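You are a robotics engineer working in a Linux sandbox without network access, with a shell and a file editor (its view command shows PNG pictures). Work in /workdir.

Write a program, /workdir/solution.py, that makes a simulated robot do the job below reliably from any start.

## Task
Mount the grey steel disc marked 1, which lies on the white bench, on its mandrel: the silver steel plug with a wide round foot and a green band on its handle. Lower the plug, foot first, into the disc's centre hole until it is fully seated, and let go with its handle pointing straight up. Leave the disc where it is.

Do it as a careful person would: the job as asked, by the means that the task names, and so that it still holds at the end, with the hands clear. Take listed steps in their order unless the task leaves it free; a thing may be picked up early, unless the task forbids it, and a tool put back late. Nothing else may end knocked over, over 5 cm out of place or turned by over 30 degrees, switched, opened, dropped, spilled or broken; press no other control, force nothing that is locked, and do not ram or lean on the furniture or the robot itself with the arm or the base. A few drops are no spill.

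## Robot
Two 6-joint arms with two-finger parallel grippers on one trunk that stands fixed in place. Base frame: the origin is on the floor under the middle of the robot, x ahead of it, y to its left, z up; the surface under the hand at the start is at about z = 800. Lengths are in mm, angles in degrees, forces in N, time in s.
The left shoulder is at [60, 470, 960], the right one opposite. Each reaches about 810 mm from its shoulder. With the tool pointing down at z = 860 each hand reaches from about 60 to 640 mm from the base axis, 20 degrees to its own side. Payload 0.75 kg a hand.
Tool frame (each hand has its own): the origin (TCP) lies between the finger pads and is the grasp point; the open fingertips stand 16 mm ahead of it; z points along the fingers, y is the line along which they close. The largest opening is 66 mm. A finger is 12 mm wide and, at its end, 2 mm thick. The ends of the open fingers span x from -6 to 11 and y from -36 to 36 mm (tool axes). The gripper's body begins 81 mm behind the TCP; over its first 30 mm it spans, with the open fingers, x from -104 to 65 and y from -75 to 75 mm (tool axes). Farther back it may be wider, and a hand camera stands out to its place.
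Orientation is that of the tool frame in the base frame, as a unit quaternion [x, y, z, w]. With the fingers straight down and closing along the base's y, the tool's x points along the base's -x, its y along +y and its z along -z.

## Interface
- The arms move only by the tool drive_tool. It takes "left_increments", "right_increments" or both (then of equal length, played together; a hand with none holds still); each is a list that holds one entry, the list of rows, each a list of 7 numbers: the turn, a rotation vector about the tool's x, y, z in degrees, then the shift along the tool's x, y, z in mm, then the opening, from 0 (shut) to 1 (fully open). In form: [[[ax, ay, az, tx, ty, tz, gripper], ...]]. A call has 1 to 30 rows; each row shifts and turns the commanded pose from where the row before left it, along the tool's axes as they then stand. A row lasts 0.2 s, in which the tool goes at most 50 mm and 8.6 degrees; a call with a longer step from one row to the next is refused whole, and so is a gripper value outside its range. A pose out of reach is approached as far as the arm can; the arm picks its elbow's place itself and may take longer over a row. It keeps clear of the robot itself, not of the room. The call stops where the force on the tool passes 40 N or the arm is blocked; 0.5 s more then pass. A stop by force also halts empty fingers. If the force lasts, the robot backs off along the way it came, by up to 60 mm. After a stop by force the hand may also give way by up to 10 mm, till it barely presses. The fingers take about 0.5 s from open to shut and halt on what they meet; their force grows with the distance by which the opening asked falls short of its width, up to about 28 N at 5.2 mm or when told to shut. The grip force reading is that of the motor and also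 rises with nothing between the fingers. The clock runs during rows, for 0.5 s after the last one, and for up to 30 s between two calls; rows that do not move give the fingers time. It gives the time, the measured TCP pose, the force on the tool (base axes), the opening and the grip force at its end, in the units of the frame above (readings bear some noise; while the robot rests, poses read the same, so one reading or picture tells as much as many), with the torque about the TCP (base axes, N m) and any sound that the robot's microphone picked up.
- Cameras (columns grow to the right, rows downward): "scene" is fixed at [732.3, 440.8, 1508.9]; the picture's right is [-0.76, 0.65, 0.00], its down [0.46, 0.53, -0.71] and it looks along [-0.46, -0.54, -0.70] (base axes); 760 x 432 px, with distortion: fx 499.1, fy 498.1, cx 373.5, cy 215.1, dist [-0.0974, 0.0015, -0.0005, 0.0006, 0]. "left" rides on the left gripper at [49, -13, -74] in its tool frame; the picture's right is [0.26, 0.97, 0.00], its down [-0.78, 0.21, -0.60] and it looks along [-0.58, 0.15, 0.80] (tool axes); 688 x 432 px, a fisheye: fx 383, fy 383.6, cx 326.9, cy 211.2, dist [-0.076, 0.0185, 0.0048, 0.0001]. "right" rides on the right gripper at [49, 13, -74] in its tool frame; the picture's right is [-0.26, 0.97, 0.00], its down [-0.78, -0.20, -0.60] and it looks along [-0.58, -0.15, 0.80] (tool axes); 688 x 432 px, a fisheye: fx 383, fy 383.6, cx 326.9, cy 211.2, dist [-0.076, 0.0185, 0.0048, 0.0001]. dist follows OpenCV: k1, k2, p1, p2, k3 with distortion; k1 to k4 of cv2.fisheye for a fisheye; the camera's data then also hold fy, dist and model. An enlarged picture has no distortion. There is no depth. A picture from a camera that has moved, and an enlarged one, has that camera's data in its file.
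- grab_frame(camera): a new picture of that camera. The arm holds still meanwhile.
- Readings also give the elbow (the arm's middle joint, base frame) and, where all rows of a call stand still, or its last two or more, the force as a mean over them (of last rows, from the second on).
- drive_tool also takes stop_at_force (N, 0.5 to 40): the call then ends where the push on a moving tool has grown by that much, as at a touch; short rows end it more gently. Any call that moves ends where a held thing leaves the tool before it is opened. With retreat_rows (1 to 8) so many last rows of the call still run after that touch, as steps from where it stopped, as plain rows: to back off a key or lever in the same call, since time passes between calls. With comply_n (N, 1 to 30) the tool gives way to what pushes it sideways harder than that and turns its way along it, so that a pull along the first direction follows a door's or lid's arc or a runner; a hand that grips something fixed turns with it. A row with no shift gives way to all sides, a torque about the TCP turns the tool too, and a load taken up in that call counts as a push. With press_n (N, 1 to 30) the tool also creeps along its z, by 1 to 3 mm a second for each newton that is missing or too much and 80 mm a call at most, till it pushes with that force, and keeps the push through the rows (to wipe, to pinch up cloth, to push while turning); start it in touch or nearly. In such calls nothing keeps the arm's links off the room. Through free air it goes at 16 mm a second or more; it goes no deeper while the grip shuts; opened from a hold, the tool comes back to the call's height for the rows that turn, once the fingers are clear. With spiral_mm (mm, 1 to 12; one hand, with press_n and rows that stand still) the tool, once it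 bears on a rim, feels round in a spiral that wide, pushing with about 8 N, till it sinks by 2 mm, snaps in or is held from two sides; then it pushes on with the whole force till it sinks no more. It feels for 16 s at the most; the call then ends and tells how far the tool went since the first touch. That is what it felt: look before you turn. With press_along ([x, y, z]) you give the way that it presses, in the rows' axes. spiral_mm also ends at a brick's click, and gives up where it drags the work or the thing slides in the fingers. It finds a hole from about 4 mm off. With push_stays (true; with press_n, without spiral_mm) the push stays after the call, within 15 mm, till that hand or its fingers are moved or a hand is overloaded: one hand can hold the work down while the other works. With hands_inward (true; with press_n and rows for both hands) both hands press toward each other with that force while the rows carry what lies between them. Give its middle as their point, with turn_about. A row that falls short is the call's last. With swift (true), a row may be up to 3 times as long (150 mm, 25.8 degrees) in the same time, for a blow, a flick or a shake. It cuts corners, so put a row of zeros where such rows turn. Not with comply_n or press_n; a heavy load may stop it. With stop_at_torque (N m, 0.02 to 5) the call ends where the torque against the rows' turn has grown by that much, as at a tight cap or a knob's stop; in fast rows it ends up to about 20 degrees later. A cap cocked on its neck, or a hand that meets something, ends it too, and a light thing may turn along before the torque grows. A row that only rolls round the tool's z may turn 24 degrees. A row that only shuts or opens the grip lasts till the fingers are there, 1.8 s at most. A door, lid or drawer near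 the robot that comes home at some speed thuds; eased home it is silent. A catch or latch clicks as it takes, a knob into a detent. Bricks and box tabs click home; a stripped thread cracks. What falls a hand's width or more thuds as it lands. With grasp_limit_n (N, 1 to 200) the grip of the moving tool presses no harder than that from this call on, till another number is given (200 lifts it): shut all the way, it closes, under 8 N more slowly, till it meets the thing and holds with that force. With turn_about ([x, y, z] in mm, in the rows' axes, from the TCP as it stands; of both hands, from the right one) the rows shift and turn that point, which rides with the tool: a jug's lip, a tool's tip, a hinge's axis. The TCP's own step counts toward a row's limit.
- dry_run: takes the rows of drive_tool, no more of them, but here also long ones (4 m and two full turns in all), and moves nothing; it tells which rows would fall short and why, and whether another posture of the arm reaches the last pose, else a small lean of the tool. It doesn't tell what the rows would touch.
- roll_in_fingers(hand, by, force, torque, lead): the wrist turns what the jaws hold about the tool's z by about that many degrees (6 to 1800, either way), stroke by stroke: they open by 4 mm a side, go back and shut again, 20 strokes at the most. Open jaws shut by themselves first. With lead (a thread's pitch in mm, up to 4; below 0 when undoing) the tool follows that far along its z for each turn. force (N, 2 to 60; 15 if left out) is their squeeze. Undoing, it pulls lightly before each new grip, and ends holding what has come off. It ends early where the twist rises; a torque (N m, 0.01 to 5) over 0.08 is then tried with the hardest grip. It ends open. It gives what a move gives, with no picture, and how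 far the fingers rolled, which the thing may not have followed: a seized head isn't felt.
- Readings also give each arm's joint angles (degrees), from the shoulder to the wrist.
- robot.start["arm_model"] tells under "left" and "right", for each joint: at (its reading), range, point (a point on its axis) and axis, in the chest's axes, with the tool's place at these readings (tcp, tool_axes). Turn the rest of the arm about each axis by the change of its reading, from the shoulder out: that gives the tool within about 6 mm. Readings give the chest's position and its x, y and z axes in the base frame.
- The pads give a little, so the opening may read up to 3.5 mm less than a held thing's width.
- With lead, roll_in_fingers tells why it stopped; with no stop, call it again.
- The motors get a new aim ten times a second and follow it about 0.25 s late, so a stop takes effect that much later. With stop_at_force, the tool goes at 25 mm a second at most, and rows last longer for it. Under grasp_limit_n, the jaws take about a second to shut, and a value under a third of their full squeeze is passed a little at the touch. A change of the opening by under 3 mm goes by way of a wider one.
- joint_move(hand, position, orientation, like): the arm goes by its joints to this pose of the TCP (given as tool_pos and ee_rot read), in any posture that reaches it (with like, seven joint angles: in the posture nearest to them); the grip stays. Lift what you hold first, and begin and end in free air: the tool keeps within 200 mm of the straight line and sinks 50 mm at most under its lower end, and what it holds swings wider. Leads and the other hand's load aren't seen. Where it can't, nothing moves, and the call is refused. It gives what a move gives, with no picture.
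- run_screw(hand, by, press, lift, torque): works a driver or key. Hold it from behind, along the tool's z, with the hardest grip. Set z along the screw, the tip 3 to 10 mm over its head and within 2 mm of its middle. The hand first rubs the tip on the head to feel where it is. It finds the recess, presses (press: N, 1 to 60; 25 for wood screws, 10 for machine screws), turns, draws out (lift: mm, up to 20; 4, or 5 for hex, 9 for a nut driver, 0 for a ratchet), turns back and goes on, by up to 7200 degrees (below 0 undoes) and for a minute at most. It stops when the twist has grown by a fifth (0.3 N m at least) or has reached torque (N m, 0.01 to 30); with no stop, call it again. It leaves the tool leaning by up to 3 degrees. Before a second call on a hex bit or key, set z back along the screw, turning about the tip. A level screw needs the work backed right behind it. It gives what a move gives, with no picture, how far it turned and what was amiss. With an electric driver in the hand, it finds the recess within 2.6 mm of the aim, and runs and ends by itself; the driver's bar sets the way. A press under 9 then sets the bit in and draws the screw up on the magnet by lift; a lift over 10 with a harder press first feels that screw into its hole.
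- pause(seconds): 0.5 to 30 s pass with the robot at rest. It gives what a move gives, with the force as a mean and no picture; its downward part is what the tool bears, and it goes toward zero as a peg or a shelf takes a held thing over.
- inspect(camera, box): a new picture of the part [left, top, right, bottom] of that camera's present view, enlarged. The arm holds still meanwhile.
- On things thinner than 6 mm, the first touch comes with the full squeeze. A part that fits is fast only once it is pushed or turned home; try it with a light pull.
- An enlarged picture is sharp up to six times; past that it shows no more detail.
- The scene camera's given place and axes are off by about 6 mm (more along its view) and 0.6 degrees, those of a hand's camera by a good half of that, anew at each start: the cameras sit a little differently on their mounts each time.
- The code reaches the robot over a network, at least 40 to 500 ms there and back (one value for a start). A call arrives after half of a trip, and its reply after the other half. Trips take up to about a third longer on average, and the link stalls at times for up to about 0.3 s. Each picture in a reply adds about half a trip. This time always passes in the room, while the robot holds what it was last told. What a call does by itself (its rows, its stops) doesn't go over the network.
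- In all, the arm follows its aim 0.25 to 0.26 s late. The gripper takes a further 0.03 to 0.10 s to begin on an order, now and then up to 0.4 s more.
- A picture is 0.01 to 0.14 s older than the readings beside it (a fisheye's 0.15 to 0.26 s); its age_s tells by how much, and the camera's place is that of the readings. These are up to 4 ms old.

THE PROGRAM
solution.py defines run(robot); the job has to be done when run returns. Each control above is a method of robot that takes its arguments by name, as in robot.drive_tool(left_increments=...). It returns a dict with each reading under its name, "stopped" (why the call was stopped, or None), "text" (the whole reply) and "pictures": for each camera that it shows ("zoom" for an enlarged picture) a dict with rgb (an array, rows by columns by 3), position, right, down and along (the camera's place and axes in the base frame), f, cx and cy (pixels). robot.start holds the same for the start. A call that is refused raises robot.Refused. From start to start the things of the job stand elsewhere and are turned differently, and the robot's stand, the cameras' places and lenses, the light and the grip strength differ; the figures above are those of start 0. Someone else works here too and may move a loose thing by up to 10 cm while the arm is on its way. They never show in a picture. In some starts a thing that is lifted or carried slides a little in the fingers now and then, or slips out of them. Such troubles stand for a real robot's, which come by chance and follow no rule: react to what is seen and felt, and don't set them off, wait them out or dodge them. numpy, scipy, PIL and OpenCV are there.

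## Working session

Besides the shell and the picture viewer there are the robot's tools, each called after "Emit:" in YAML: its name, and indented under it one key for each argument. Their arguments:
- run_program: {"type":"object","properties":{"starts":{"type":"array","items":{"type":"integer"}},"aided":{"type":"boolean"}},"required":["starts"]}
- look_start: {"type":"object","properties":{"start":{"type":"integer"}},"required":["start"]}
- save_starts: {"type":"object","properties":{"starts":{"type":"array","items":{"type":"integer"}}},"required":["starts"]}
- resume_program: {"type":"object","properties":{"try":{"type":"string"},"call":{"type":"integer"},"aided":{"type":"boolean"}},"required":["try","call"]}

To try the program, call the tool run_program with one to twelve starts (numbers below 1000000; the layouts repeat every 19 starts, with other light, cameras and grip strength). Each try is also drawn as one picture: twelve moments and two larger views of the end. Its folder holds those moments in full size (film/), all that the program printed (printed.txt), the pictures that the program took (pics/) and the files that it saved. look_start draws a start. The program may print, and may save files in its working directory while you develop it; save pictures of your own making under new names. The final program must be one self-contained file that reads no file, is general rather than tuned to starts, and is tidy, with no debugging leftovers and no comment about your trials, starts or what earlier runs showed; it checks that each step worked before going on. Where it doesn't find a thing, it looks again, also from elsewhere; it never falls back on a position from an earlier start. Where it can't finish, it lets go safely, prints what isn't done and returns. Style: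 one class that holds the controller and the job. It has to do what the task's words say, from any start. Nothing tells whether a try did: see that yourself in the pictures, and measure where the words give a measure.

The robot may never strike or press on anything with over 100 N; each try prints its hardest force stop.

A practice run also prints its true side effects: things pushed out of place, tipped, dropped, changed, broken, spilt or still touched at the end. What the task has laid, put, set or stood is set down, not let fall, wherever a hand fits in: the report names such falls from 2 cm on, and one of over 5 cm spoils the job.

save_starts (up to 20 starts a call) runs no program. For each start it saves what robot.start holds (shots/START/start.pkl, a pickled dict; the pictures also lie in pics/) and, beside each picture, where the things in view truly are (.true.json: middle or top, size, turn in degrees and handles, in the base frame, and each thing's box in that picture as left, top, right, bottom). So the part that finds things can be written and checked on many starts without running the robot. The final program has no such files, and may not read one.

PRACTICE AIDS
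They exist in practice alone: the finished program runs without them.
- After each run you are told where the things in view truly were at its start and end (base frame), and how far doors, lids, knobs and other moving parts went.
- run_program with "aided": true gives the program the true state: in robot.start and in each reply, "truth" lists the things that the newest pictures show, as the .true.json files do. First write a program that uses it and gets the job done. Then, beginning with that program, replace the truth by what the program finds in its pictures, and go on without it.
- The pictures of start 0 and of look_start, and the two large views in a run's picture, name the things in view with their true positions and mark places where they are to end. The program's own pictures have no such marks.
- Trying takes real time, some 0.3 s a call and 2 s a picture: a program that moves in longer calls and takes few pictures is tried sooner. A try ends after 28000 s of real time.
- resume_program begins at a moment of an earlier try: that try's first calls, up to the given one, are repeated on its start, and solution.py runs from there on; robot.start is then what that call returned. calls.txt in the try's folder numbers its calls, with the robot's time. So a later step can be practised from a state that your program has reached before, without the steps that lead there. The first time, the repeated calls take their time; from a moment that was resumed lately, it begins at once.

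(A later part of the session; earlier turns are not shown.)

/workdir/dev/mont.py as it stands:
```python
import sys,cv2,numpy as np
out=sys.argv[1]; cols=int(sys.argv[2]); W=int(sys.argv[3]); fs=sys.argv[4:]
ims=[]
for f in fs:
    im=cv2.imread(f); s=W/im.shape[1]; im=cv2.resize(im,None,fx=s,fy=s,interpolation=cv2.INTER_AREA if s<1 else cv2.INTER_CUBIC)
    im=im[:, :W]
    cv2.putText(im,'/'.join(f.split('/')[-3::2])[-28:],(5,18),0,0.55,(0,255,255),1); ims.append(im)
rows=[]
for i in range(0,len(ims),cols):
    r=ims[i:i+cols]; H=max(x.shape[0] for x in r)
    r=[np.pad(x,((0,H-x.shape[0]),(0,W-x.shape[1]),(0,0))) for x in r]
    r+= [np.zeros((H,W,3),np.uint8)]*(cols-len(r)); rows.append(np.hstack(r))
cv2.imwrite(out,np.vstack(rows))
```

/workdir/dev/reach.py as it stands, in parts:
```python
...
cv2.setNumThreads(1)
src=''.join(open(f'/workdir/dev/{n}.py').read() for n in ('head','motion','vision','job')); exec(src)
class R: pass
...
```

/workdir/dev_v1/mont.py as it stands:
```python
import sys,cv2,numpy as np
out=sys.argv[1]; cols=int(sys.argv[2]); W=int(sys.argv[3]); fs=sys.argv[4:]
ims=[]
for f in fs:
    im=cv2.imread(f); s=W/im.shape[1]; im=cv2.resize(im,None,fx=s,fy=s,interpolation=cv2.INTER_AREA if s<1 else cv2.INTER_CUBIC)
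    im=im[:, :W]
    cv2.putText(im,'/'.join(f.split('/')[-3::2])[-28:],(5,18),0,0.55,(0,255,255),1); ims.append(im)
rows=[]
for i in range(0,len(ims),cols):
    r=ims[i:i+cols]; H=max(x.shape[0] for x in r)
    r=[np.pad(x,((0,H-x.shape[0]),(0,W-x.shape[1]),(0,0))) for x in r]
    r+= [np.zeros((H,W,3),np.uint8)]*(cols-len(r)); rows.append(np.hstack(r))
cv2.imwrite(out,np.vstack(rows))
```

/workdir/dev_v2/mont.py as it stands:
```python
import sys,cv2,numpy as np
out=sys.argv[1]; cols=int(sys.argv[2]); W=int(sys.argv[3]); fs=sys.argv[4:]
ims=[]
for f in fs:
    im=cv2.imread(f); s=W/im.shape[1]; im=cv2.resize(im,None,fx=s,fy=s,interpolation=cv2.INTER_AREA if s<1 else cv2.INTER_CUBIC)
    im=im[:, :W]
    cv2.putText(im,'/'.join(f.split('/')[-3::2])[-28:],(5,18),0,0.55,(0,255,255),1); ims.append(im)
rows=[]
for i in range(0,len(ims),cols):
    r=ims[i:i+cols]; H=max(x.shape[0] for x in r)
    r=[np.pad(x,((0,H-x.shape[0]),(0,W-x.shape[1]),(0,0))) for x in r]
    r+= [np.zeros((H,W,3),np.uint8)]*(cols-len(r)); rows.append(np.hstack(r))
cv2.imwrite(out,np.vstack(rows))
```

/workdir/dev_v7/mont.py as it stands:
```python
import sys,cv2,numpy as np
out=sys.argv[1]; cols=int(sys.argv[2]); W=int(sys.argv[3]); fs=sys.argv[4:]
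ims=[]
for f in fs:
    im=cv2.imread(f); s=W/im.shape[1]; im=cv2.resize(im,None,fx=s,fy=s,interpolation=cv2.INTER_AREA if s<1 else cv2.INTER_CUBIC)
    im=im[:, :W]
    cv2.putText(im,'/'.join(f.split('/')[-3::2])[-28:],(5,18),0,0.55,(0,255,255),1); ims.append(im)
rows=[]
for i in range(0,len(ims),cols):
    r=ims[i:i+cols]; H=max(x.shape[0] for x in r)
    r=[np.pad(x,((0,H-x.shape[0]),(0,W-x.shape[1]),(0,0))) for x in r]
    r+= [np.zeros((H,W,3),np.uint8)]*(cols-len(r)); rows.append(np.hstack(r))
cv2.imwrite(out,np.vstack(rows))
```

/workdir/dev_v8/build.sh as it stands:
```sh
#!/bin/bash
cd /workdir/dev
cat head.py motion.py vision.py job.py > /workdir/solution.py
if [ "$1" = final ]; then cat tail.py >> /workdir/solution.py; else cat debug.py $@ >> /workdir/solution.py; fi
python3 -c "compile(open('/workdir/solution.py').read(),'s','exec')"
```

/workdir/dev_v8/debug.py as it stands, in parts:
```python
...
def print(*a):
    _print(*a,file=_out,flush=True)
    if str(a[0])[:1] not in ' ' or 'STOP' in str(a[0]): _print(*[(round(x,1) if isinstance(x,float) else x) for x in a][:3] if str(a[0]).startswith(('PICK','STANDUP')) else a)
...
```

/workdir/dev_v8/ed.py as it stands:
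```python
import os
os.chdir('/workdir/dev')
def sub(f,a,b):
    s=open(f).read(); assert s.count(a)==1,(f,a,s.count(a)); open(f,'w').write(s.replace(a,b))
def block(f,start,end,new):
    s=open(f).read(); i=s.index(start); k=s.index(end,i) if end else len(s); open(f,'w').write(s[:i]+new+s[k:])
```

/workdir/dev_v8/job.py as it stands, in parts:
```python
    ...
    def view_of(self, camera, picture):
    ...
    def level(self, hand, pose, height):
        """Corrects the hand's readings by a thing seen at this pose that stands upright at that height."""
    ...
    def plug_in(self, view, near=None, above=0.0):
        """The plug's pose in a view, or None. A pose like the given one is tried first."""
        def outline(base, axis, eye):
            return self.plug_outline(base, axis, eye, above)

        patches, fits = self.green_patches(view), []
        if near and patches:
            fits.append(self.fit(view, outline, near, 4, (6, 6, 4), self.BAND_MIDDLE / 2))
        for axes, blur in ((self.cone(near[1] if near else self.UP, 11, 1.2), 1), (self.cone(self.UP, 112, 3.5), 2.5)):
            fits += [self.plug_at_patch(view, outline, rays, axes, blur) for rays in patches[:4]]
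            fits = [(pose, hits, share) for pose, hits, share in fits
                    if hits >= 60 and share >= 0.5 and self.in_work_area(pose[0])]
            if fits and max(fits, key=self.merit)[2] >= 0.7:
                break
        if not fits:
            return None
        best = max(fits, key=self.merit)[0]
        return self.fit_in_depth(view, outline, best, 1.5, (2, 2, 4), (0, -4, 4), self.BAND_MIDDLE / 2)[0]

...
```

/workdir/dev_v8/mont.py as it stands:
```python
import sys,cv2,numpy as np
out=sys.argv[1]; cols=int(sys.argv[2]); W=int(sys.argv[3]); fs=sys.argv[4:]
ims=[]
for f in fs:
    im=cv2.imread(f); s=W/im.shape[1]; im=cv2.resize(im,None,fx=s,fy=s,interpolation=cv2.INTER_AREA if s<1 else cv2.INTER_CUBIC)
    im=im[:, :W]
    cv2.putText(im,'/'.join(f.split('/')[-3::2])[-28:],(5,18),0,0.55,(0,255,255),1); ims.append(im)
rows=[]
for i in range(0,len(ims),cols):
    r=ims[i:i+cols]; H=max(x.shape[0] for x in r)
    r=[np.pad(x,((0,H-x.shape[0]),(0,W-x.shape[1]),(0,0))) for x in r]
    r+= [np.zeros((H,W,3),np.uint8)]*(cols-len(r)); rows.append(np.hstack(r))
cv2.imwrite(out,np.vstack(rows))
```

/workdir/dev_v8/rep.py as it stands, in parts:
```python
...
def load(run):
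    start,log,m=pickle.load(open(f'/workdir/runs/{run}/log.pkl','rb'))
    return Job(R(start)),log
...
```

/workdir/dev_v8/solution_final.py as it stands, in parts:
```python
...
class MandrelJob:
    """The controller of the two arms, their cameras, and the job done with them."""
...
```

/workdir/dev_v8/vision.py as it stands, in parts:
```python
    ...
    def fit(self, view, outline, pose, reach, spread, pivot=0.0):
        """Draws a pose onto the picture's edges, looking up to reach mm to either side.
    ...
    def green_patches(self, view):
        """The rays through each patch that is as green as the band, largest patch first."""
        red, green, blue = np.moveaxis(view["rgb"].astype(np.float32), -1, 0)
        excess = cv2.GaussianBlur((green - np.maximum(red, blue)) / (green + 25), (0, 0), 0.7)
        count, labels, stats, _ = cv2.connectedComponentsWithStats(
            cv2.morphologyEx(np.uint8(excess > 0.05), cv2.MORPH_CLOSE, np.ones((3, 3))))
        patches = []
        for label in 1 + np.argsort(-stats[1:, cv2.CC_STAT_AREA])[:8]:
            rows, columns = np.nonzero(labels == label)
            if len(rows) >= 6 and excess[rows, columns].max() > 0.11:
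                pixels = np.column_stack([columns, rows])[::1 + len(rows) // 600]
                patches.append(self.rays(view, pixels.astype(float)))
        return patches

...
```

```bash
cd /workdir && cat > /tmp/e4.py <<'EOF'
import sys; sys.path.insert(0,'/workdir/dev')
from ed import *
sub('job.py','''            fits.append(self.fit(view, outline, near, 4, (6, 6, 4), self.BAND_MIDDLE / 2))
''','''            fits += [self.fit(view, outline, near, reach, (reach + 2, 6, 4), self.BAND_MIDDLE / 2) for reach in (4, 13)]
''')
sub('vision.py','        count, labels, stats, _ = cv2.connectedComponentsWithStats(','        _, labels, stats, _ = cv2.connectedComponentsWithStats(')
EOF
python3 /tmp/e4.py && awk 'length>120{print FILENAME": "FNR": "length}' dev/job.py dev/vision.py; cat > /tmp/t.py <<'EOF'
import json,cv2,numpy as np,pickle
src=''.join(open(f'/workdir/dev/{n}.py').read() for n in ('head','motion','vision','job')); exec(src)
np.set_printoptions(precision=1,suppress=True)
class R: pass
start,log,_=pickle.load(open('/workdir/runs/040_start1006/log.pkl','rb')); r=R(); r.start=start; J=MandrelJob(r); J.disc=np.array([473,178,800.])
J.plug=(np.array([559.5,-41.8,800.8]),J.UP)
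for i,(control,k,rep,prev) in enumerate(log[:17],1):
    J.now.update({a:b for a,b in rep.items() if a.startswith(J.HANDS)})
    if control=='inspect' and k['camera']=='right':
        p=J.plug_in(J.view_of('right',rep['pictures']['zoom']),J.plug); print(i,p)
        if p: J.plug=J.level('right',p,800)
EOF
python3 /tmp/t.py; time python3 dev/reach.py; dev/build.sh final
```

```text
12 (array([546.1, -35.5, 807. ]), array([ 0.1, -0.1,  1. ]))
14 (array([551.6, -47.6, 799.8]), array([0., 0., 1.]))
16 (array([548.8, -43.3, 800.3]), array([-0., -0.,  1.]))
d r4 r8 r12 r18 4|8 4|12 4|8|12 whole wrong
200 [5.    0.705 0.955 0.97  0.965 0.955 0.97  0.97  1.    0.   ]
200 [8.    0.14  0.66  0.89  0.925 0.66  0.89  0.89  1.    0.   ]
200 [12.     0.     0.09   0.29   0.635  0.09   0.29   0.29   0.99   0.   ]
real	2m1.903s
user	3m43.090s
sys	0m3.204s
```

Emit:
run_program:
  starts: [2001,2002,2003,2004,2005,2006,2007,2008,2009,2010]

```text
start 2001: the program ran to its end; ended at 84 s after 63 calls; force stops 0; side effects: none; picture: runs/041_start2001/film.png
truly, at the start (base frame, mm): bore plug middle [581.0, 5.0, 857.0], turned -21.0 degrees; bore of disc one top [394.0, 197.0, 800.0], turned 103.0 degrees; lot card middle [330.0, -630.0, 800.0]; ink pad middle [450.0, -640.0, 808.0], turned 0.0 degrees; rubber stamp middle [430.0, -800.0, 837.0], turned -90.0 degrees; lot card middle [330.0, -790.0, 801.0]; demagnetiser switch middle [559.0, -611.0, 839.0], turned to 8.0 degrees (shut 8.0, open -8.0); demagnetiser start key middle [559.0, -764.0, 840.0], slid to -0.0 (shut 0.0, open 4.0); steel disc middle [394.0, 197.0, 809.0], turned 136.0 degrees; demagnetiser middle [675.0, -696.0, 845.0], turned -90.0 degrees; press ram middle [532.0, -1000.0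, 956.0], slid to 0.0 (shut 0.0, open 45.0); press lever middle [533.0, -1058.0, 1189.0], turned to -0.0 degrees (shut 0.0, open 100.0)
truly, at the end (base frame, mm): bore plug middle [394.0, 197.0, 857.0], turned -19.0 degrees; bore of disc one top [394.0, 197.0, 800.0], turned 103.0 degrees; steel disc middle [394.0, 197.0, 809.0], turned 136.0 degrees; lot card middle [330.0, -630.0, 800.0]; ink pad middle [450.0, -640.0, 808.0], turned 0.0 degrees
truly, parts that move: demagnetiser switch turns from 8 (shut) to -8 (open) degrees: 8 at the start, 8 to 8 on the way, 8 at the end; demagnetiser start key slides from 0 (shut) to 4 (open) mm: -0 at the start, -0 to -0 on the way, -0 at the end; press ram slides from 0 (shut) to 45 (open) mm: 0 at the start, 0 to 0 on the way, 0 at the end; press lever turns from 0 (shut) to 100 (open) degrees: -0 at the start, -0 to -0 on the way, -0 at the end
The foot is 0.9 mm above the bottom, 0.9 mm off centre, leaning 0.4 degrees.
Done: the plug is seated in the disc marked 1.

start 2002: the program ran to its end; ended at 95 s after 63 calls; force stops 0; side effects: none; picture: runs/041_start2002/film.png
truly, at the start (base frame, mm): bore plug middle [577.0, -106.0, 857.0], turned -52.0 degrees; bore of disc one top [395.0, 137.0, 800.0], turned -46.0 degrees; steel disc middle [395.0, 137.0, 809.0], turned -13.0 degrees
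truly, at the end (base frame, mm): bore plug middle [395.0, 137.0, 857.0], turned -11.0 degrees; bore of disc one top [395.0, 137.0, 800.0], turned -46.0 degrees; steel disc middle [395.0, 137.0, 809.0], turned -13.0 degrees; lot card middle [330.0, -680.0, 800.0]; ink pad middle [450.0, -690.0, 808.0], turned 0.0 degrees
truly, parts that move: demagnetiser switch turns from 8 (shut) to -8 (open) degrees: 8 at the start, 8 to 8 on the way, 8 at the end
The foot is -0.1 mm above the bottom, 0.6 mm off centre, leaning 0.9 degrees.
Done: the plug is seated in the disc marked 1.

start 2003: the program ran to its end; ended at 101 s after 60 calls; force stops 0; side effects: none; picture: runs/041_start2003/film.png
truly, at the start (base frame, mm): bore plug middle [411.0, -5.0, 857.0], turned -50.0 degrees; bore of disc one top [422.0, 164.0, 800.0], turned 41.0 degrees; steel disc middle [422.0, 164.0, 809.0], turned 74.0 degrees
truly, at the end (base frame, mm): bore plug middle [422.0, 164.0, 857.0], turned -31.0 degrees; bore of disc one top [422.0, 164.0, 800.0], turned 41.0 degrees; steel disc middle [422.0, 164.0, 809.0], turned 74.0 degrees; lot card middle [330.0, -630.0, 800.0]; ink pad middle [450.0, -640.0, 808.0], turned 0.0 degrees; demagnetiser switch middle [560.0, -611.0, 839.0], turned to 8.0 degrees (shut 8.0, open -8.0)
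truly, parts that move: demagnetiser switch turns from 8 (shut) to -8 (open) degrees: 8 at the start, 8 to 8 on the way, 8 at the end
The foot is 0.9 mm above the bottom, 0.7 mm off centre, leaning 0.2 degrees.
Done: the plug is seated in the disc marked 1.

start 2004: the program ran to its end; ended at 259 s after 161 calls; force stops 0; side effects: none; picture: runs/041_start2004/film.png
truly, at the start (base frame, mm): bore plug middle [501.0, -97.0, 857.0], turned 123.0 degrees; bore of disc one top [529.0, 136.0, 800.0], turned 45.0 degrees; lot card middle [380.0, -790.0, 801.0]; lot card middle [380.0, -630.0, 800.0]; rubber stamp middle [480.0, -800.0, 837.0], turned -90.0 degrees; ink pad middle [500.0, -640.0, 808.0], turned 0.0 degrees; steel disc middle [529.0, 136.0, 809.0], turned 78.0 degrees; demagnetiser start key middle [609.0, -764.0, 840.0], slid to -0.0 (shut 0.0, open 4.0); demagnetiser switch middle [610.0, -611.0, 839.0], turned to 8.0 degrees (shut 8.0, open -8.0); press ram middle [582.0, -1000.0, 956.0], slid to 0.0 (shut 0.0, open 45.0)
truly, at the end (base frame, mm): bore plug middle [529.0, 136.0, 857.0], turned 174.0 degrees; bore of disc one top [529.0, 136.0, 800.0], turned 45.0 degrees; lot card middle [380.0, -630.0, 800.0]; ink pad middle [500.0, -640.0, 808.0], turned 0.0 degrees; steel disc middle [529.0, 136.0, 809.0], turned 78.0 degrees
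truly, parts that move: demagnetiser start key slides from 0 (shut) to 4 (open) mm: -0 at the start, -0 to -0 on the way, -0 at the end; demagnetiser switch turns from 8 (shut) to -8 (open) degrees: 8 at the start, 8 to 8 on the way, 8 at the end; press ram slides from 0 (shut) to 45 (open) mm: 0 at the start, 0 to 0 on the way, 0 at the end
Trouble: the plug has slid in the fingers.
Trouble: the plug has slid in the fingers.
Trouble: the plug has slid in the fingers.
Trouble: the plug has slid in the fingers.
The foot is 0.8 mm above the bottom, 0.7 mm off centre, leaning 0.2 degrees.
Done: the plug is seated in the disc marked 1.

start 2005: the program ran to its end; ended at 107 s after 75 calls; force stops 0; side effects: none; picture: runs/041_start2005/film.png
truly, at the start (base frame, mm): bore plug middle [479.0, -217.0, 857.0], turned -111.0 degrees; bore of disc one top [509.0, 85.0, 800.0], turned -75.0 degrees; steel disc middle [509.0, 85.0, 809.0], turned -42.0 degrees
truly, at the end (base frame, mm): bore plug middle [507.0, 87.0, 857.0], turned -64.0 degrees; bore of disc one top [507.0, 87.0, 800.0], turned -75.0 degrees; lot card middle [330.0, -680.0, 800.0]; steel disc middle [507.0, 87.0, 809.0], turned -42.0 degrees; ink pad middle [450.0, -690.0, 808.0], turned 0.0 degrees
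truly, parts that move: demagnetiser switch turns from 8 (shut) to -8 (open) degrees: 8 at the start, 8 to 8 on the way, 8 at the end
The foot is 0.5 mm above the bottom, 0.6 mm off centre, leaning 0.2 degrees.
Done: the plug is seated in the disc marked 1.

start 2006: the program ran to its end; ended at 92 s after 63 calls; force stops 0; side effects: none; picture: runs/041_start2006/film.png
truly, at the start (base frame, mm): bore plug middle [560.0, -102.0, 857.0], turned 103.0 degrees; bore of disc one top [497.0, 179.0, 800.0], turned -103.0 degrees; lot card middle [330.0, -740.0, 801.0]; rubber stamp middle [430.0, -750.0, 837.0], turned -90.0 degrees; lot card middle [330.0, -580.0, 800.0]; ink pad middle [450.0, -590.0, 808.0], turned 0.0 degrees; demagnetiser start key middle [559.0, -714.0, 840.0], slid to -0.0 (shut 0.0, open 4.0); press ram middle [532.0, -950.0, 956.0], slid to 0.0 (shut 0.0, open 45.0); steel disc middle [497.0, 179.0, 809.0], turned -70.0 degrees; press lever middle [533.0, -1008.0, 1189.0], turned to -0.0 degrees (shut 0.0, open 100.0); demagnetiser middle [675.0, -646.0, 845.0], turned -90.0 degrees
truly, at the end (base frame, mm): bore plug middle [497.0, 179.0, 857.0], turned 141.0 degrees; bore of disc one top [497.0, 179.0, 800.0], turned -103.0 degrees; lot card middle [330.0, -580.0, 800.0]; ink pad middle [450.0, -590.0, 808.0], turned 0.0 degrees; demagnetiser switch middle [559.0, -561.0, 839.0], turned to 8.0 degrees (shut 8.0, open -8.0); steel disc middle [497.0, 179.0, 809.0], turned -70.0 degrees; lot card middle [330.0, -740.0, 801.0]
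truly, parts that move: demagnetiser start key slides from 0 (shut) to 4 (open) mm: -0 at the start, -0 to -0 on the way, -0 at the end; press ram slides from 0 (shut) to 45 (open) mm: 0 at the start, 0 to 0 on the way, 0 at the end; press lever turns from 0 (shut) to 100 (open) degrees: -0 at the start, -0 to -0 on the way, -0 at the end; demagnetiser switch turns from 8 (shut) to -8 (open) degrees: 8 at the start, 8 to 8 on the way, 8 at the end
The foot is 1.7 mm above the bottom, 1.5 mm off centre, leaning 0.1 degrees.
Done: the plug is seated in the disc marked 1.

start 2007: the program ran to its end; ended at 93 s after 74 calls; force stops 0; side effects: none; picture: runs/041_start2007/film.png
truly, at the start (base frame, mm): bore plug middle [360.0, -47.0, 857.0], turned 15.0 degrees; bore of disc one top [414.0, 180.0, 800.0], turned 45.0 degrees; steel disc middle [414.0, 180.0, 809.0], turned 78.0 degrees
truly, at the end (base frame, mm): bore plug middle [414.0, 180.0, 857.0], turned 38.0 degrees; bore of disc one top [414.0, 180.0, 800.0], turned 45.0 degrees; steel disc middle [414.0, 180.0, 809.0], turned 78.0 degrees; lot card middle [330.0, -680.0, 800.0]; ink pad middle [450.0, -690.0, 808.0], turned 0.0 degrees
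truly, parts that move: demagnetiser switch turns from 8 (shut) to -8 (open) degrees: 8 at the start, 8 to 8 on the way, 8 at the end
The foot is 0.6 mm above the bottom, 0.4 mm off centre, leaning 0.2 degrees.
Done: the plug is seated in the disc marked 1.

start 2008: the program ran to its end; ended at 105 s after 54 calls; force stops 0; side effects: none; picture: runs/041_start2008/film.png
truly, at the start (base frame, mm): bore plug middle [420.0, -52.0, 857.0], turned -102.0 degrees; bore of disc one top [427.0, 159.0, 800.0], turned 84.0 degrees; steel disc middle [427.0, 159.0, 809.0], turned 117.0 degrees
truly, at the end (base frame, mm): bore plug middle [427.0, 159.0, 857.0], turned -65.0 degrees; bore of disc one top [427.0, 159.0, 800.0], turned 84.0 degrees; steel disc middle [427.0, 159.0, 809.0], turned 117.0 degrees; lot card middle [330.0, -680.0, 800.0]; ink pad middle [450.0, -690.0, 808.0], turned 0.0 degrees
truly, parts that move: demagnetiser switch turns from 8 (shut) to -8 (open) degrees: 8 at the start, 8 to 8 on the way, 8 at the end
The foot is 1.1 mm above the bottom, 1.0 mm off centre, leaning 0.4 degrees.
Done: the plug is seated in the disc marked 1.

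start 2009: the program ran to its end; ended at 109 s after 72 calls; force stops 0; side effects: none; picture: runs/041_start2009/film.png
truly, at the start (base frame, mm): bore plug middle [517.0, -186.0, 857.0], turned -102.0 degrees; bore of disc one top [442.0, 212.0, 800.0], turned 136.0 degrees; steel disc middle [442.0, 212.0, 809.0], turned 169.0 degrees
truly, at the end (base frame, mm): bore plug middle [442.0, 212.0, 857.0], turned -59.0 degrees; bore of disc one top [442.0, 212.0, 800.0], turned 136.0 degrees; steel disc middle [442.0, 212.0, 809.0], turned 169.0 degrees; lot card middle [380.0, -630.0, 800.0]; ink pad middle [500.0, -640.0, 808.0], turned 0.0 degrees
truly, parts that move: demagnetiser switch turns from 8 (shut) to -8 (open) degrees: 8 at the start, 8 to 8 on the way, 8 at the end
The foot is 0.3 mm above the bottom, 0.4 mm off centre, leaning 0.5 degrees.
Done: the plug is seated in the disc marked 1.

start 2010: the program ran to its end; ended at 110 s after 70 calls; force stops 0; side effects: none; picture: runs/041_start2010/film.png
truly, at the start (base frame, mm): bore plug middle [581.0, 50.0, 857.0], turned -100.0 degrees; bore of disc one top [465.0, 289.0, 800.0], turned -19.0 degrees; lot card middle [380.0, -630.0, 800.0]; ink pad middle [500.0, -640.0, 808.0], turned 0.0 degrees; lot card middle [380.0, -790.0, 801.0]; rubber stamp middle [480.0, -800.0, 837.0], turned -90.0 degrees; demagnetiser switch middle [609.0, -611.0, 839.0], turned to 8.0 degrees (shut 8.0, open -8.0); demagnetiser start key middle [609.0, -764.0, 840.0], slid to -0.0 (shut 0.0, open 4.0); steel disc middle [465.0, 289.0, 809.0], turned 14.0 degrees; demagnetiser middle [725.0, -696.0, 845.0], turned -90.0 degrees; press ram middle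 [582.0, -1000.0, 956.0], slid to 0.0 (shut 0.0, open 45.0)
truly, at the end (base frame, mm): bore plug middle [465.0, 289.0, 857.0], turned -81.0 degrees; bore of disc one top [465.0, 289.0, 800.0], turned -19.0 degrees; steel disc middle [465.0, 289.0, 809.0], turned 14.0 degrees; lot card middle [380.0, -630.0, 800.0]; ink pad middle [500.0, -640.0, 808.0], turned 0.0 degrees; demagnetiser switch middle [609.0, -611.0, 839.0], turned to 8.0 degrees (shut 8.0, open -8.0)
truly, parts that move: demagnetiser switch turns from 8 (shut) to -8 (open) degrees: 8 at the start, 8 to 8 on the way, 8 at the end; demagnetiser start key slides from 0 (shut) to 4 (open) mm: -0 at the start, -0 to -0 on the way, -0 at the end; press ram slides from 0 (shut) to 45 (open) mm: 0 at the start, 0 to 0 on the way, 0 at the end
Trouble: the plug has slid in the fingers.
The foot is 0.7 mm above the bottom, 0.7 mm off centre, leaning 0.5 degrees.
Done: the plug is seated in the disc marked 1.
```

Emit:
run_program:
  starts: [2011,2012,2013,2014,2015,2016,2017,2018,2019,2020]

```text
start 2011: the program ran to its end; ended at 91 s after 66 calls; force stops 0; side effects: none; picture: runs/042_start2011/film.png
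truly, at the start (base frame, mm): bore plug middle [530.0, -115.0, 857.0], turned -106.0 degrees; bore of disc one top [523.0, 125.0, 800.0], turned -53.0 degrees; steel disc middle [523.0, 125.0, 809.0], turned -19.0 degrees
truly, at the end (base frame, mm): bore plug middle [523.0, 125.0, 857.0], turned -67.0 degrees; bore of disc one top [523.0, 125.0, 800.0], turned -53.0 degrees; lot card middle [330.0, -630.0, 800.0]; ink pad middle [450.0, -640.0, 808.0], turned 0.0 degrees; steel disc middle [523.0, 125.0, 809.0], turned -19.0 degrees
truly, parts that move: demagnetiser switch turns from 8 (shut) to -8 (open) degrees: 8 at the start, 8 to 8 on the way, 8 at the end
The foot is 0.7 mm above the bottom, 0.6 mm off centre, leaning 0.2 degrees.
Done: the plug is seated in the disc marked 1.

start 2012: the program ran to its end; ended at 104 s after 63 calls; force stops 0; side effects: none; picture: runs/042_start2012/film.png
truly, at the start (base frame, mm): bore plug middle [486.0, -51.0, 857.0], turned 73.0 degrees; bore of disc one top [382.0, 134.0, 800.0], turned 116.0 degrees; steel disc middle [382.0, 134.0, 809.0], turned 149.0 degrees
truly, at the end (base frame, mm): bore plug middle [382.0, 134.0, 857.0], turned 106.0 degrees; bore of disc one top [382.0, 134.0, 800.0], turned 116.0 degrees; steel disc middle [382.0, 134.0, 809.0], turned 149.0 degrees; lot card middle [330.0, -680.0, 800.0]; ink pad middle [450.0, -690.0, 808.0], turned 0.0 degrees
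truly, parts that move: demagnetiser switch turns from 8 (shut) to -8 (open) degrees: 8 at the start, 8 to 8 on the way, 8 at the end
The foot is -0.0 mm above the bottom, 0.3 mm off centre, leaning 0.7 degrees.
Done: the plug is seated in the disc marked 1.

start 2013: the program ran to its end; ended at 83 s after 61 calls; force stops 0; side effects: none; picture: runs/042_start2013/film.png
truly, at the start (base frame, mm): bore plug middle [543.0, -42.0, 857.0], turned 165.0 degrees; bore of disc one top [460.0, 173.0, 800.0], turned 44.0 degrees; rubber stamp middle [380.0, -750.0, 837.0], turned -90.0 degrees; lot card middle [280.0, -740.0, 801.0]; ink pad middle [400.0, -590.0, 808.0], turned 0.0 degrees; demagnetiser start key middle [509.0, -714.0, 840.0], slid to -0.0 (shut 0.0, open 4.0); lot card middle [280.0, -580.0, 800.0]; steel disc middle [460.0, 173.0, 809.0], turned 77.0 degrees; press ram middle [482.0, -950.0, 956.0], slid to 0.0 (shut 0.0, open 45.0); demagnetiser switch middle [509.0, -561.0, 839.0], turned to 8.0 degrees (shut 8.0, open -8.0); demagnetiser middle [625.0, -646.0, 845.0], turned -90.0 degrees; demagnetiser plug middle [722.0, -820.0, 885.0], turned -90.0 degrees; demagnetiser cord middle [690.0, -804.0, 816.0]
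truly, at the end (base frame, mm): bore plug middle [460.0, 173.0, 857.0], turned -162.0 degrees; bore of disc one top [460.0, 173.0, 800.0], turned 44.0 degrees; lot card middle [280.0, -580.0, 800.0]; demagnetiser switch middle [509.0, -561.0, 839.0], turned to 8.0 degrees (shut 8.0, open -8.0); ink pad middle [400.0, -590.0, 808.0], turned 0.0 degrees; steel disc middle [460.0, 173.0, 809.0], turned 77.0 degrees; lot card middle [280.0, -740.0, 801.0]; rubber stamp middle [380.0, -750.0, 837.0], turned -90.0 degrees
truly, parts that move: demagnetiser start key slides from 0 (shut) to 4 (open) mm: -0 at the start, -0 to -0 on the way, -0 at the end; press ram slides from 0 (shut) to 45 (open) mm: 0 at the start, 0 to 0 on the way, 0 at the end; demagnetiser switch turns from 8 (shut) to -8 (open) degrees: 8 at the start, 8 to 8 on the way, 8 at the end
The foot is -0.0 mm above the bottom, 0.4 mm off centre, leaning 0.8 degrees.
Done: the plug is seated in the disc marked 1.

start 2014: the program ran to its end; ended at 102 s after 63 calls; force stops 0; side effects: none; picture: runs/042_start2014/film.png
truly, at the start (base frame, mm): bore plug middle [528.0, -78.0, 857.0], turned -118.0 degrees; bore of disc one top [467.0, 187.0, 800.0], turned 102.0 degrees; lot card middle [330.0, -680.0, 800.0]; ink pad middle [450.0, -690.0, 808.0], turned 0.0 degrees; lot card middle [330.0, -840.0, 801.0]; rubber stamp middle [430.0, -850.0, 837.0], turned -90.0 degrees; demagnetiser switch middle [559.0, -661.0, 839.0], turned to 8.0 degrees (shut 8.0, open -8.0); demagnetiser start key middle [559.0, -814.0, 840.0], slid to -0.0 (shut 0.0, open 4.0); steel disc middle [467.0, 187.0, 809.0], turned 135.0 degrees; lot letter wheel middle [503.0, -1050.0, 926.0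], turned to -60.0 degrees (shut -60.0, open 60.0); press ram middle [532.0, -1050.0, 956.0], slid to 0.0 (shut 0.0, open 45.0); demagnetiser middle [675.0, -746.0, 845.0], turned -90.0 degrees
truly, at the end (base frame, mm): bore plug middle [467.0, 187.0, 857.0], turned -73.0 degrees; bore of disc one top [467.0, 187.0, 800.0], turned 102.0 degrees; steel disc middle [467.0, 187.0, 809.0], turned 135.0 degrees; lot card middle [330.0, -680.0, 800.0]; ink pad middle [450.0, -690.0, 808.0], turned 0.0 degrees
truly, parts that move: demagnetiser switch turns from 8 (shut) to -8 (open) degrees: 8 at the start, 8 to 8 on the way, 8 at the end; demagnetiser start key slides from 0 (shut) to 4 (open) mm: -0 at the start, -0 to -0 on the way, -0 at the end; lot letter wheel turns from -60 (shut) to 60 (open) degrees: -60 at the start, -60 to -60 on the way, -60 at the end; press ram slides from 0 (shut) to 45 (open) mm: 0 at the start, 0 to 0 on the way, 0 at the end
The foot is 0.7 mm above the bottom, 0.6 mm off centre, leaning 0.2 degrees.
Done: the plug is seated in the disc marked 1.

start 2015: the program ran to its end; ended at 58 s after 39 calls; force stops 0; side effects: none; picture: runs/042_start2015/film.png
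truly, at the start (base frame, mm): bore plug middle [407.0, 35.0, 857.0], turned -157.0 degrees; bore of disc one top [452.0, 293.0, 800.0], turned -141.0 degrees; steel disc middle [452.0, 293.0, 809.0], turned -108.0 degrees
truly, at the end (base frame, mm): bore plug middle [452.0, 293.0, 857.0], turned -126.0 degrees; bore of disc one top [452.0, 293.0, 800.0], turned -141.0 degrees; steel disc middle [452.0, 293.0, 809.0], turned -108.0 degrees; lot card middle [380.0, -580.0, 800.0]; ink pad middle [500.0, -590.0, 808.0], turned 0.0 degrees; demagnetiser switch middle [610.0, -561.0, 839.0], turned to 8.0 degrees (shut 8.0, open -8.0); lot card middle [380.0, -740.0, 801.0]
truly, parts that move: demagnetiser switch turns from 8 (shut) to -8 (open) degrees: 8 at the start, 8 to 8 on the way, 8 at the end
The foot is 0.5 mm above the bottom, 0.3 mm off centre, leaning 0.3 degrees.
Done: the plug is seated in the disc marked 1.

start 2016: the program ran to its end; ended at 59 s after 45 calls; force stops 0; side effects: none; picture: runs/042_start2016/film.png
truly, at the start (base frame, mm): bore plug middle [387.0, 9.0, 857.0], turned -124.0 degrees; bore of disc one top [558.0, 245.0, 800.0], turned -115.0 degrees; steel disc middle [558.0, 245.0, 809.0], turned -82.0 degrees
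truly, at the end (base frame, mm): bore plug middle [558.0, 245.0, 857.0], turned -93.0 degrees; bore of disc one top [558.0, 245.0, 800.0], turned -115.0 degrees; lot card middle [330.0, -630.0, 800.0]; steel disc middle [558.0, 245.0, 809.0], turned -82.0 degrees; ink pad middle [450.0, -640.0, 808.0], turned 0.0 degrees
truly, parts that move: demagnetiser switch turns from 8 (shut) to -8 (open) degrees: 8 at the start, 8 to 8 on the way, 8 at the end
The foot is 0.7 mm above the bottom, 0.6 mm off centre, leaning 0.3 degrees.
Done: the plug is seated in the disc marked 1.

start 2017: the program ran to its end; ended at 128 s after 77 calls; force stops 0; side effects: none; picture: runs/042_start2017/film.png
truly, at the start (base frame, mm): bore plug middle [452.0, -60.0, 857.0], turned -46.0 degrees; bore of disc one top [423.0, 244.0, 800.0], turned -162.0 degrees; lot card middle [380.0, -630.0, 800.0]; lot card middle [380.0, -790.0, 801.0]; rubber stamp middle [480.0, -800.0, 837.0], turned -90.0 degrees; ink pad middle [500.0, -640.0, 808.0], turned 0.0 degrees; steel disc middle [423.0, 244.0, 809.0], turned -129.0 degrees; demagnetiser start key middle [609.0, -764.0, 840.0], slid to -0.0 (shut 0.0, open 4.0); demagnetiser switch middle [609.0, -611.0, 839.0], turned to 8.0 degrees (shut 8.0, open -8.0); lot letter wheel middle [553.0, -1000.0, 926.0], turned to -60.0 degrees (shut -60.0, open 60.0); press ram middle [582.0, -1000.0, 956.0], slid to 0.0 (shut 0.0, open 45.0); demagnetiser middle [725.0, -696.0, 845.0], turned -90.0 degrees
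truly, at the end (base frame, mm): bore plug middle [423.0, 244.0, 857.0], turned -16.0 degrees; bore of disc one top [423.0, 244.0, 800.0], turned -162.0 degrees; steel disc middle [423.0, 244.0, 809.0], turned -129.0 degrees; lot card middle [380.0, -630.0, 800.0]; ink pad middle [500.0, -640.0, 808.0], turned 0.0 degrees; demagnetiser switch middle [609.0, -611.0, 839.0], turned to 8.0 degrees (shut 8.0, open -8.0)
truly, parts that move: demagnetiser start key slides from 0 (shut) to 4 (open) mm: -0 at the start, -0 to -0 on the way, -0 at the end; demagnetiser switch turns from 8 (shut) to -8 (open) degrees: 8 at the start, 8 to 8 on the way, 8 at the end; lot letter wheel turns from -60 (shut) to 60 (open) degrees: -60 at the start, -60 to -60 on the way, -60 at the end; press ram slides from 0 (shut) to 45 (open) mm: 0 at the start, 0 to 0 on the way, 0 at the end
Trouble: the plug has slid in the fingers.
The foot is 0.3 mm above the bottom, 0.3 mm off centre, leaning 0.4 degrees.
Done: the plug is seated in the disc marked 1.

start 2018: the program ran to its end; ended at 89 s after 62 calls; force stops 0; side effects: none; picture: runs/042_start2018/film.png
truly, at the start (base frame, mm): bore plug middle [445.0, -142.0, 857.0], turned 140.0 degrees; bore of disc one top [521.0, 309.0, 800.0], turned -5.0 degrees; steel disc middle [521.0, 309.0, 809.0], turned 29.0 degrees
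truly, at the end (base frame, mm): bore plug middle [521.0, 309.0, 857.0], turned -166.0 degrees; bore of disc one top [521.0, 309.0, 800.0], turned -5.0 degrees; steel disc middle [521.0, 309.0, 809.0], turned 29.0 degrees; lot card middle [330.0, -630.0, 800.0]; ink pad middle [450.0, -640.0, 808.0], turned 0.0 degrees
truly, parts that move: demagnetiser switch turns from 8 (shut) to -8 (open) degrees: 8 at the start, 8 to 8 on the way, 8 at the end
The foot is 0.9 mm above the bottom, 0.7 mm off centre, leaning 0.2 degrees.
Done: the plug is seated in the disc marked 1.

start 2019: the program ran to its end; ended at 86 s after 57 calls; force stops 0; side effects: none; picture: runs/042_start2019/film.png
truly, at the start (base frame, mm): bore plug middle [595.0, -98.0, 857.0], turned 98.0 degrees; bore of disc one top [461.0, 95.0, 800.0], turned 108.0 degrees; steel disc middle [461.0, 95.0, 809.0], turned 142.0 degrees
truly, at the end (base frame, mm): bore plug middle [461.0, 95.0, 857.0], turned 129.0 degrees; bore of disc one top [461.0, 95.0, 800.0], turned 108.0 degrees; lot card middle [380.0, -680.0, 800.0]; steel disc middle [461.0, 95.0, 809.0], turned 141.0 degrees
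The foot is 0.8 mm above the bottom, 0.7 mm off centre, leaning 0.3 degrees.
Done: the plug is seated in the disc marked 1.

start 2020: the program ran to its end; ended at 81 s after 59 calls; force stops 0; side effects: none; picture: runs/042_start2020/film.png
truly, at the start (base frame, mm): bore plug middle [581.0, 5.0, 857.0], turned -21.0 degrees; bore of disc one top [394.0, 197.0, 800.0], turned 103.0 degrees; steel disc middle [394.0, 197.0, 809.0], turned 136.0 degrees
truly, at the end (base frame, mm): bore plug middle [394.0, 197.0, 857.0], turned -26.0 degrees; bore of disc one top [394.0, 197.0, 800.0], turned 103.0 degrees; steel disc middle [394.0, 197.0, 809.0], turned 136.0 degrees; lot card middle [330.0, -630.0, 800.0]; ink pad middle [450.0, -640.0, 808.0], turned 0.0 degrees
truly, parts that move: demagnetiser switch turns from 8 (shut) to -8 (open) degrees: 8 at the start, 8 to 8 on the way, 8 at the end
The foot is 1.1 mm above the bottom, 1.1 mm off centre, leaning 0.3 degrees.
Done: the plug is seated in the disc marked 1.
```

View /workdir/runs/041_start2004/film.png

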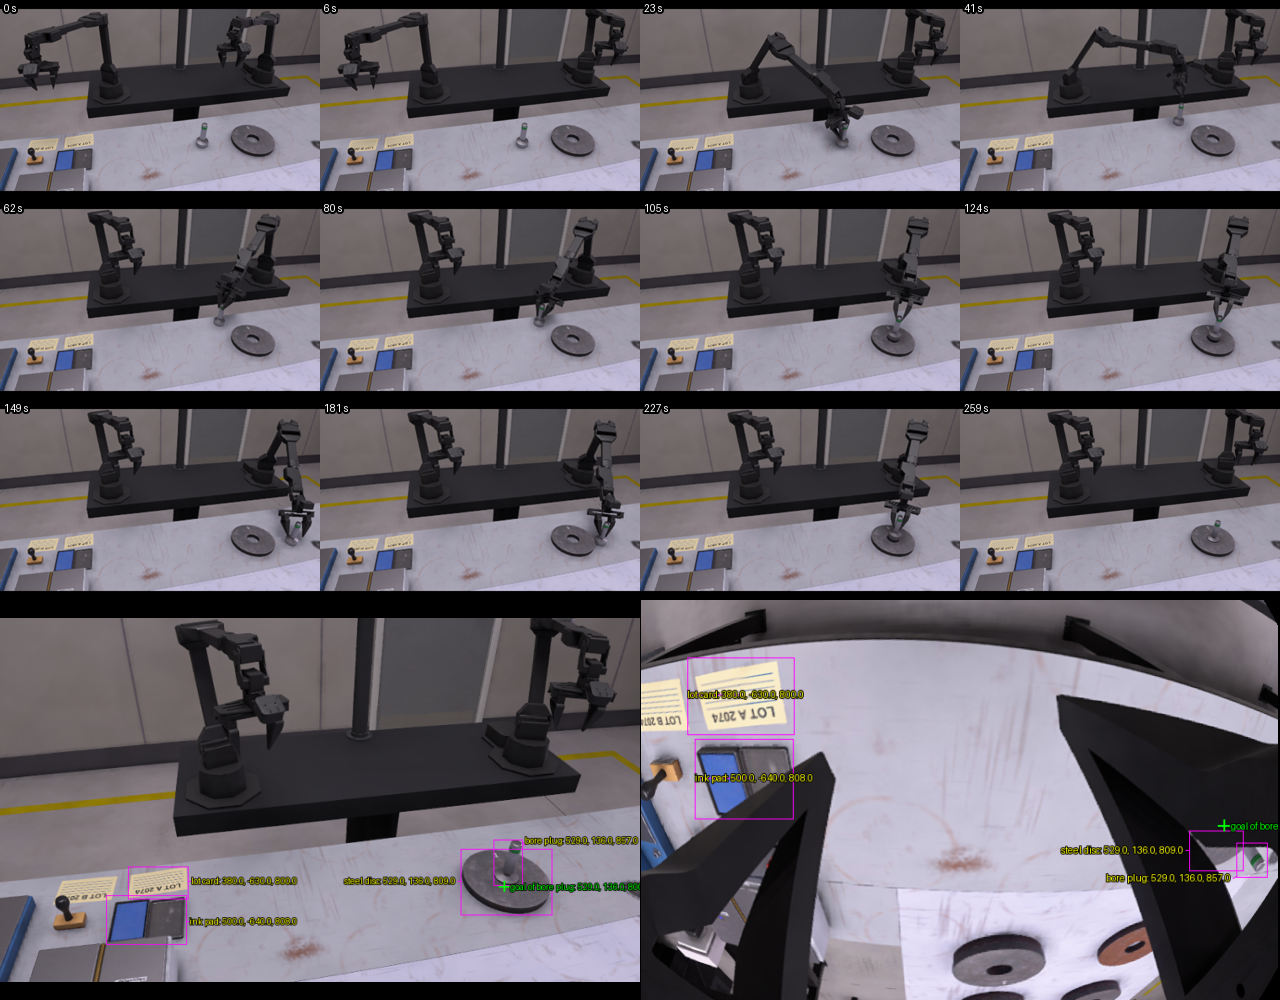

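View /workdir/runs/041_start2005/film.png

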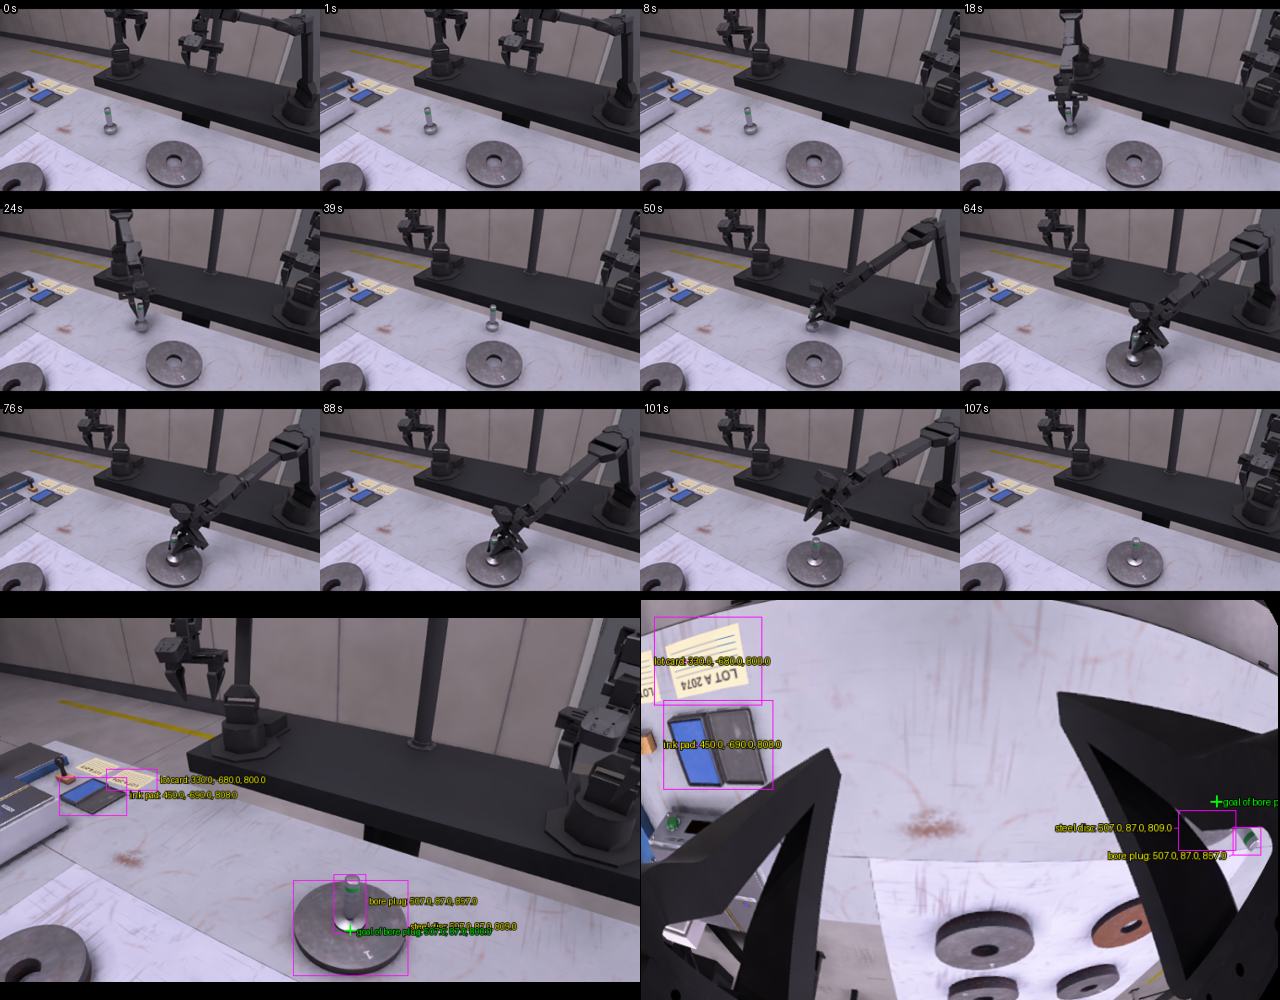

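```bash
cd /workdir && cp solution.py dev_v8/solution_final.py && cp dev/*.py dev_v8/ && cat > /tmp/h.py <<'EOF'
import sys,glob
fs=sorted(glob.glob(sys.argv[1]+'/pics/*_zoom.png')); print(' '.join(fs[2:]))
EOF
python3 dev/mont.py /tmp/a.png 10 190 $(python3 /tmp/h.py runs/041_start2004); python3 dev/mont.py /tmp/b.png 7 260 $(python3 /tmp/h.py runs/041_start2005)
```

```text
(no output)
```

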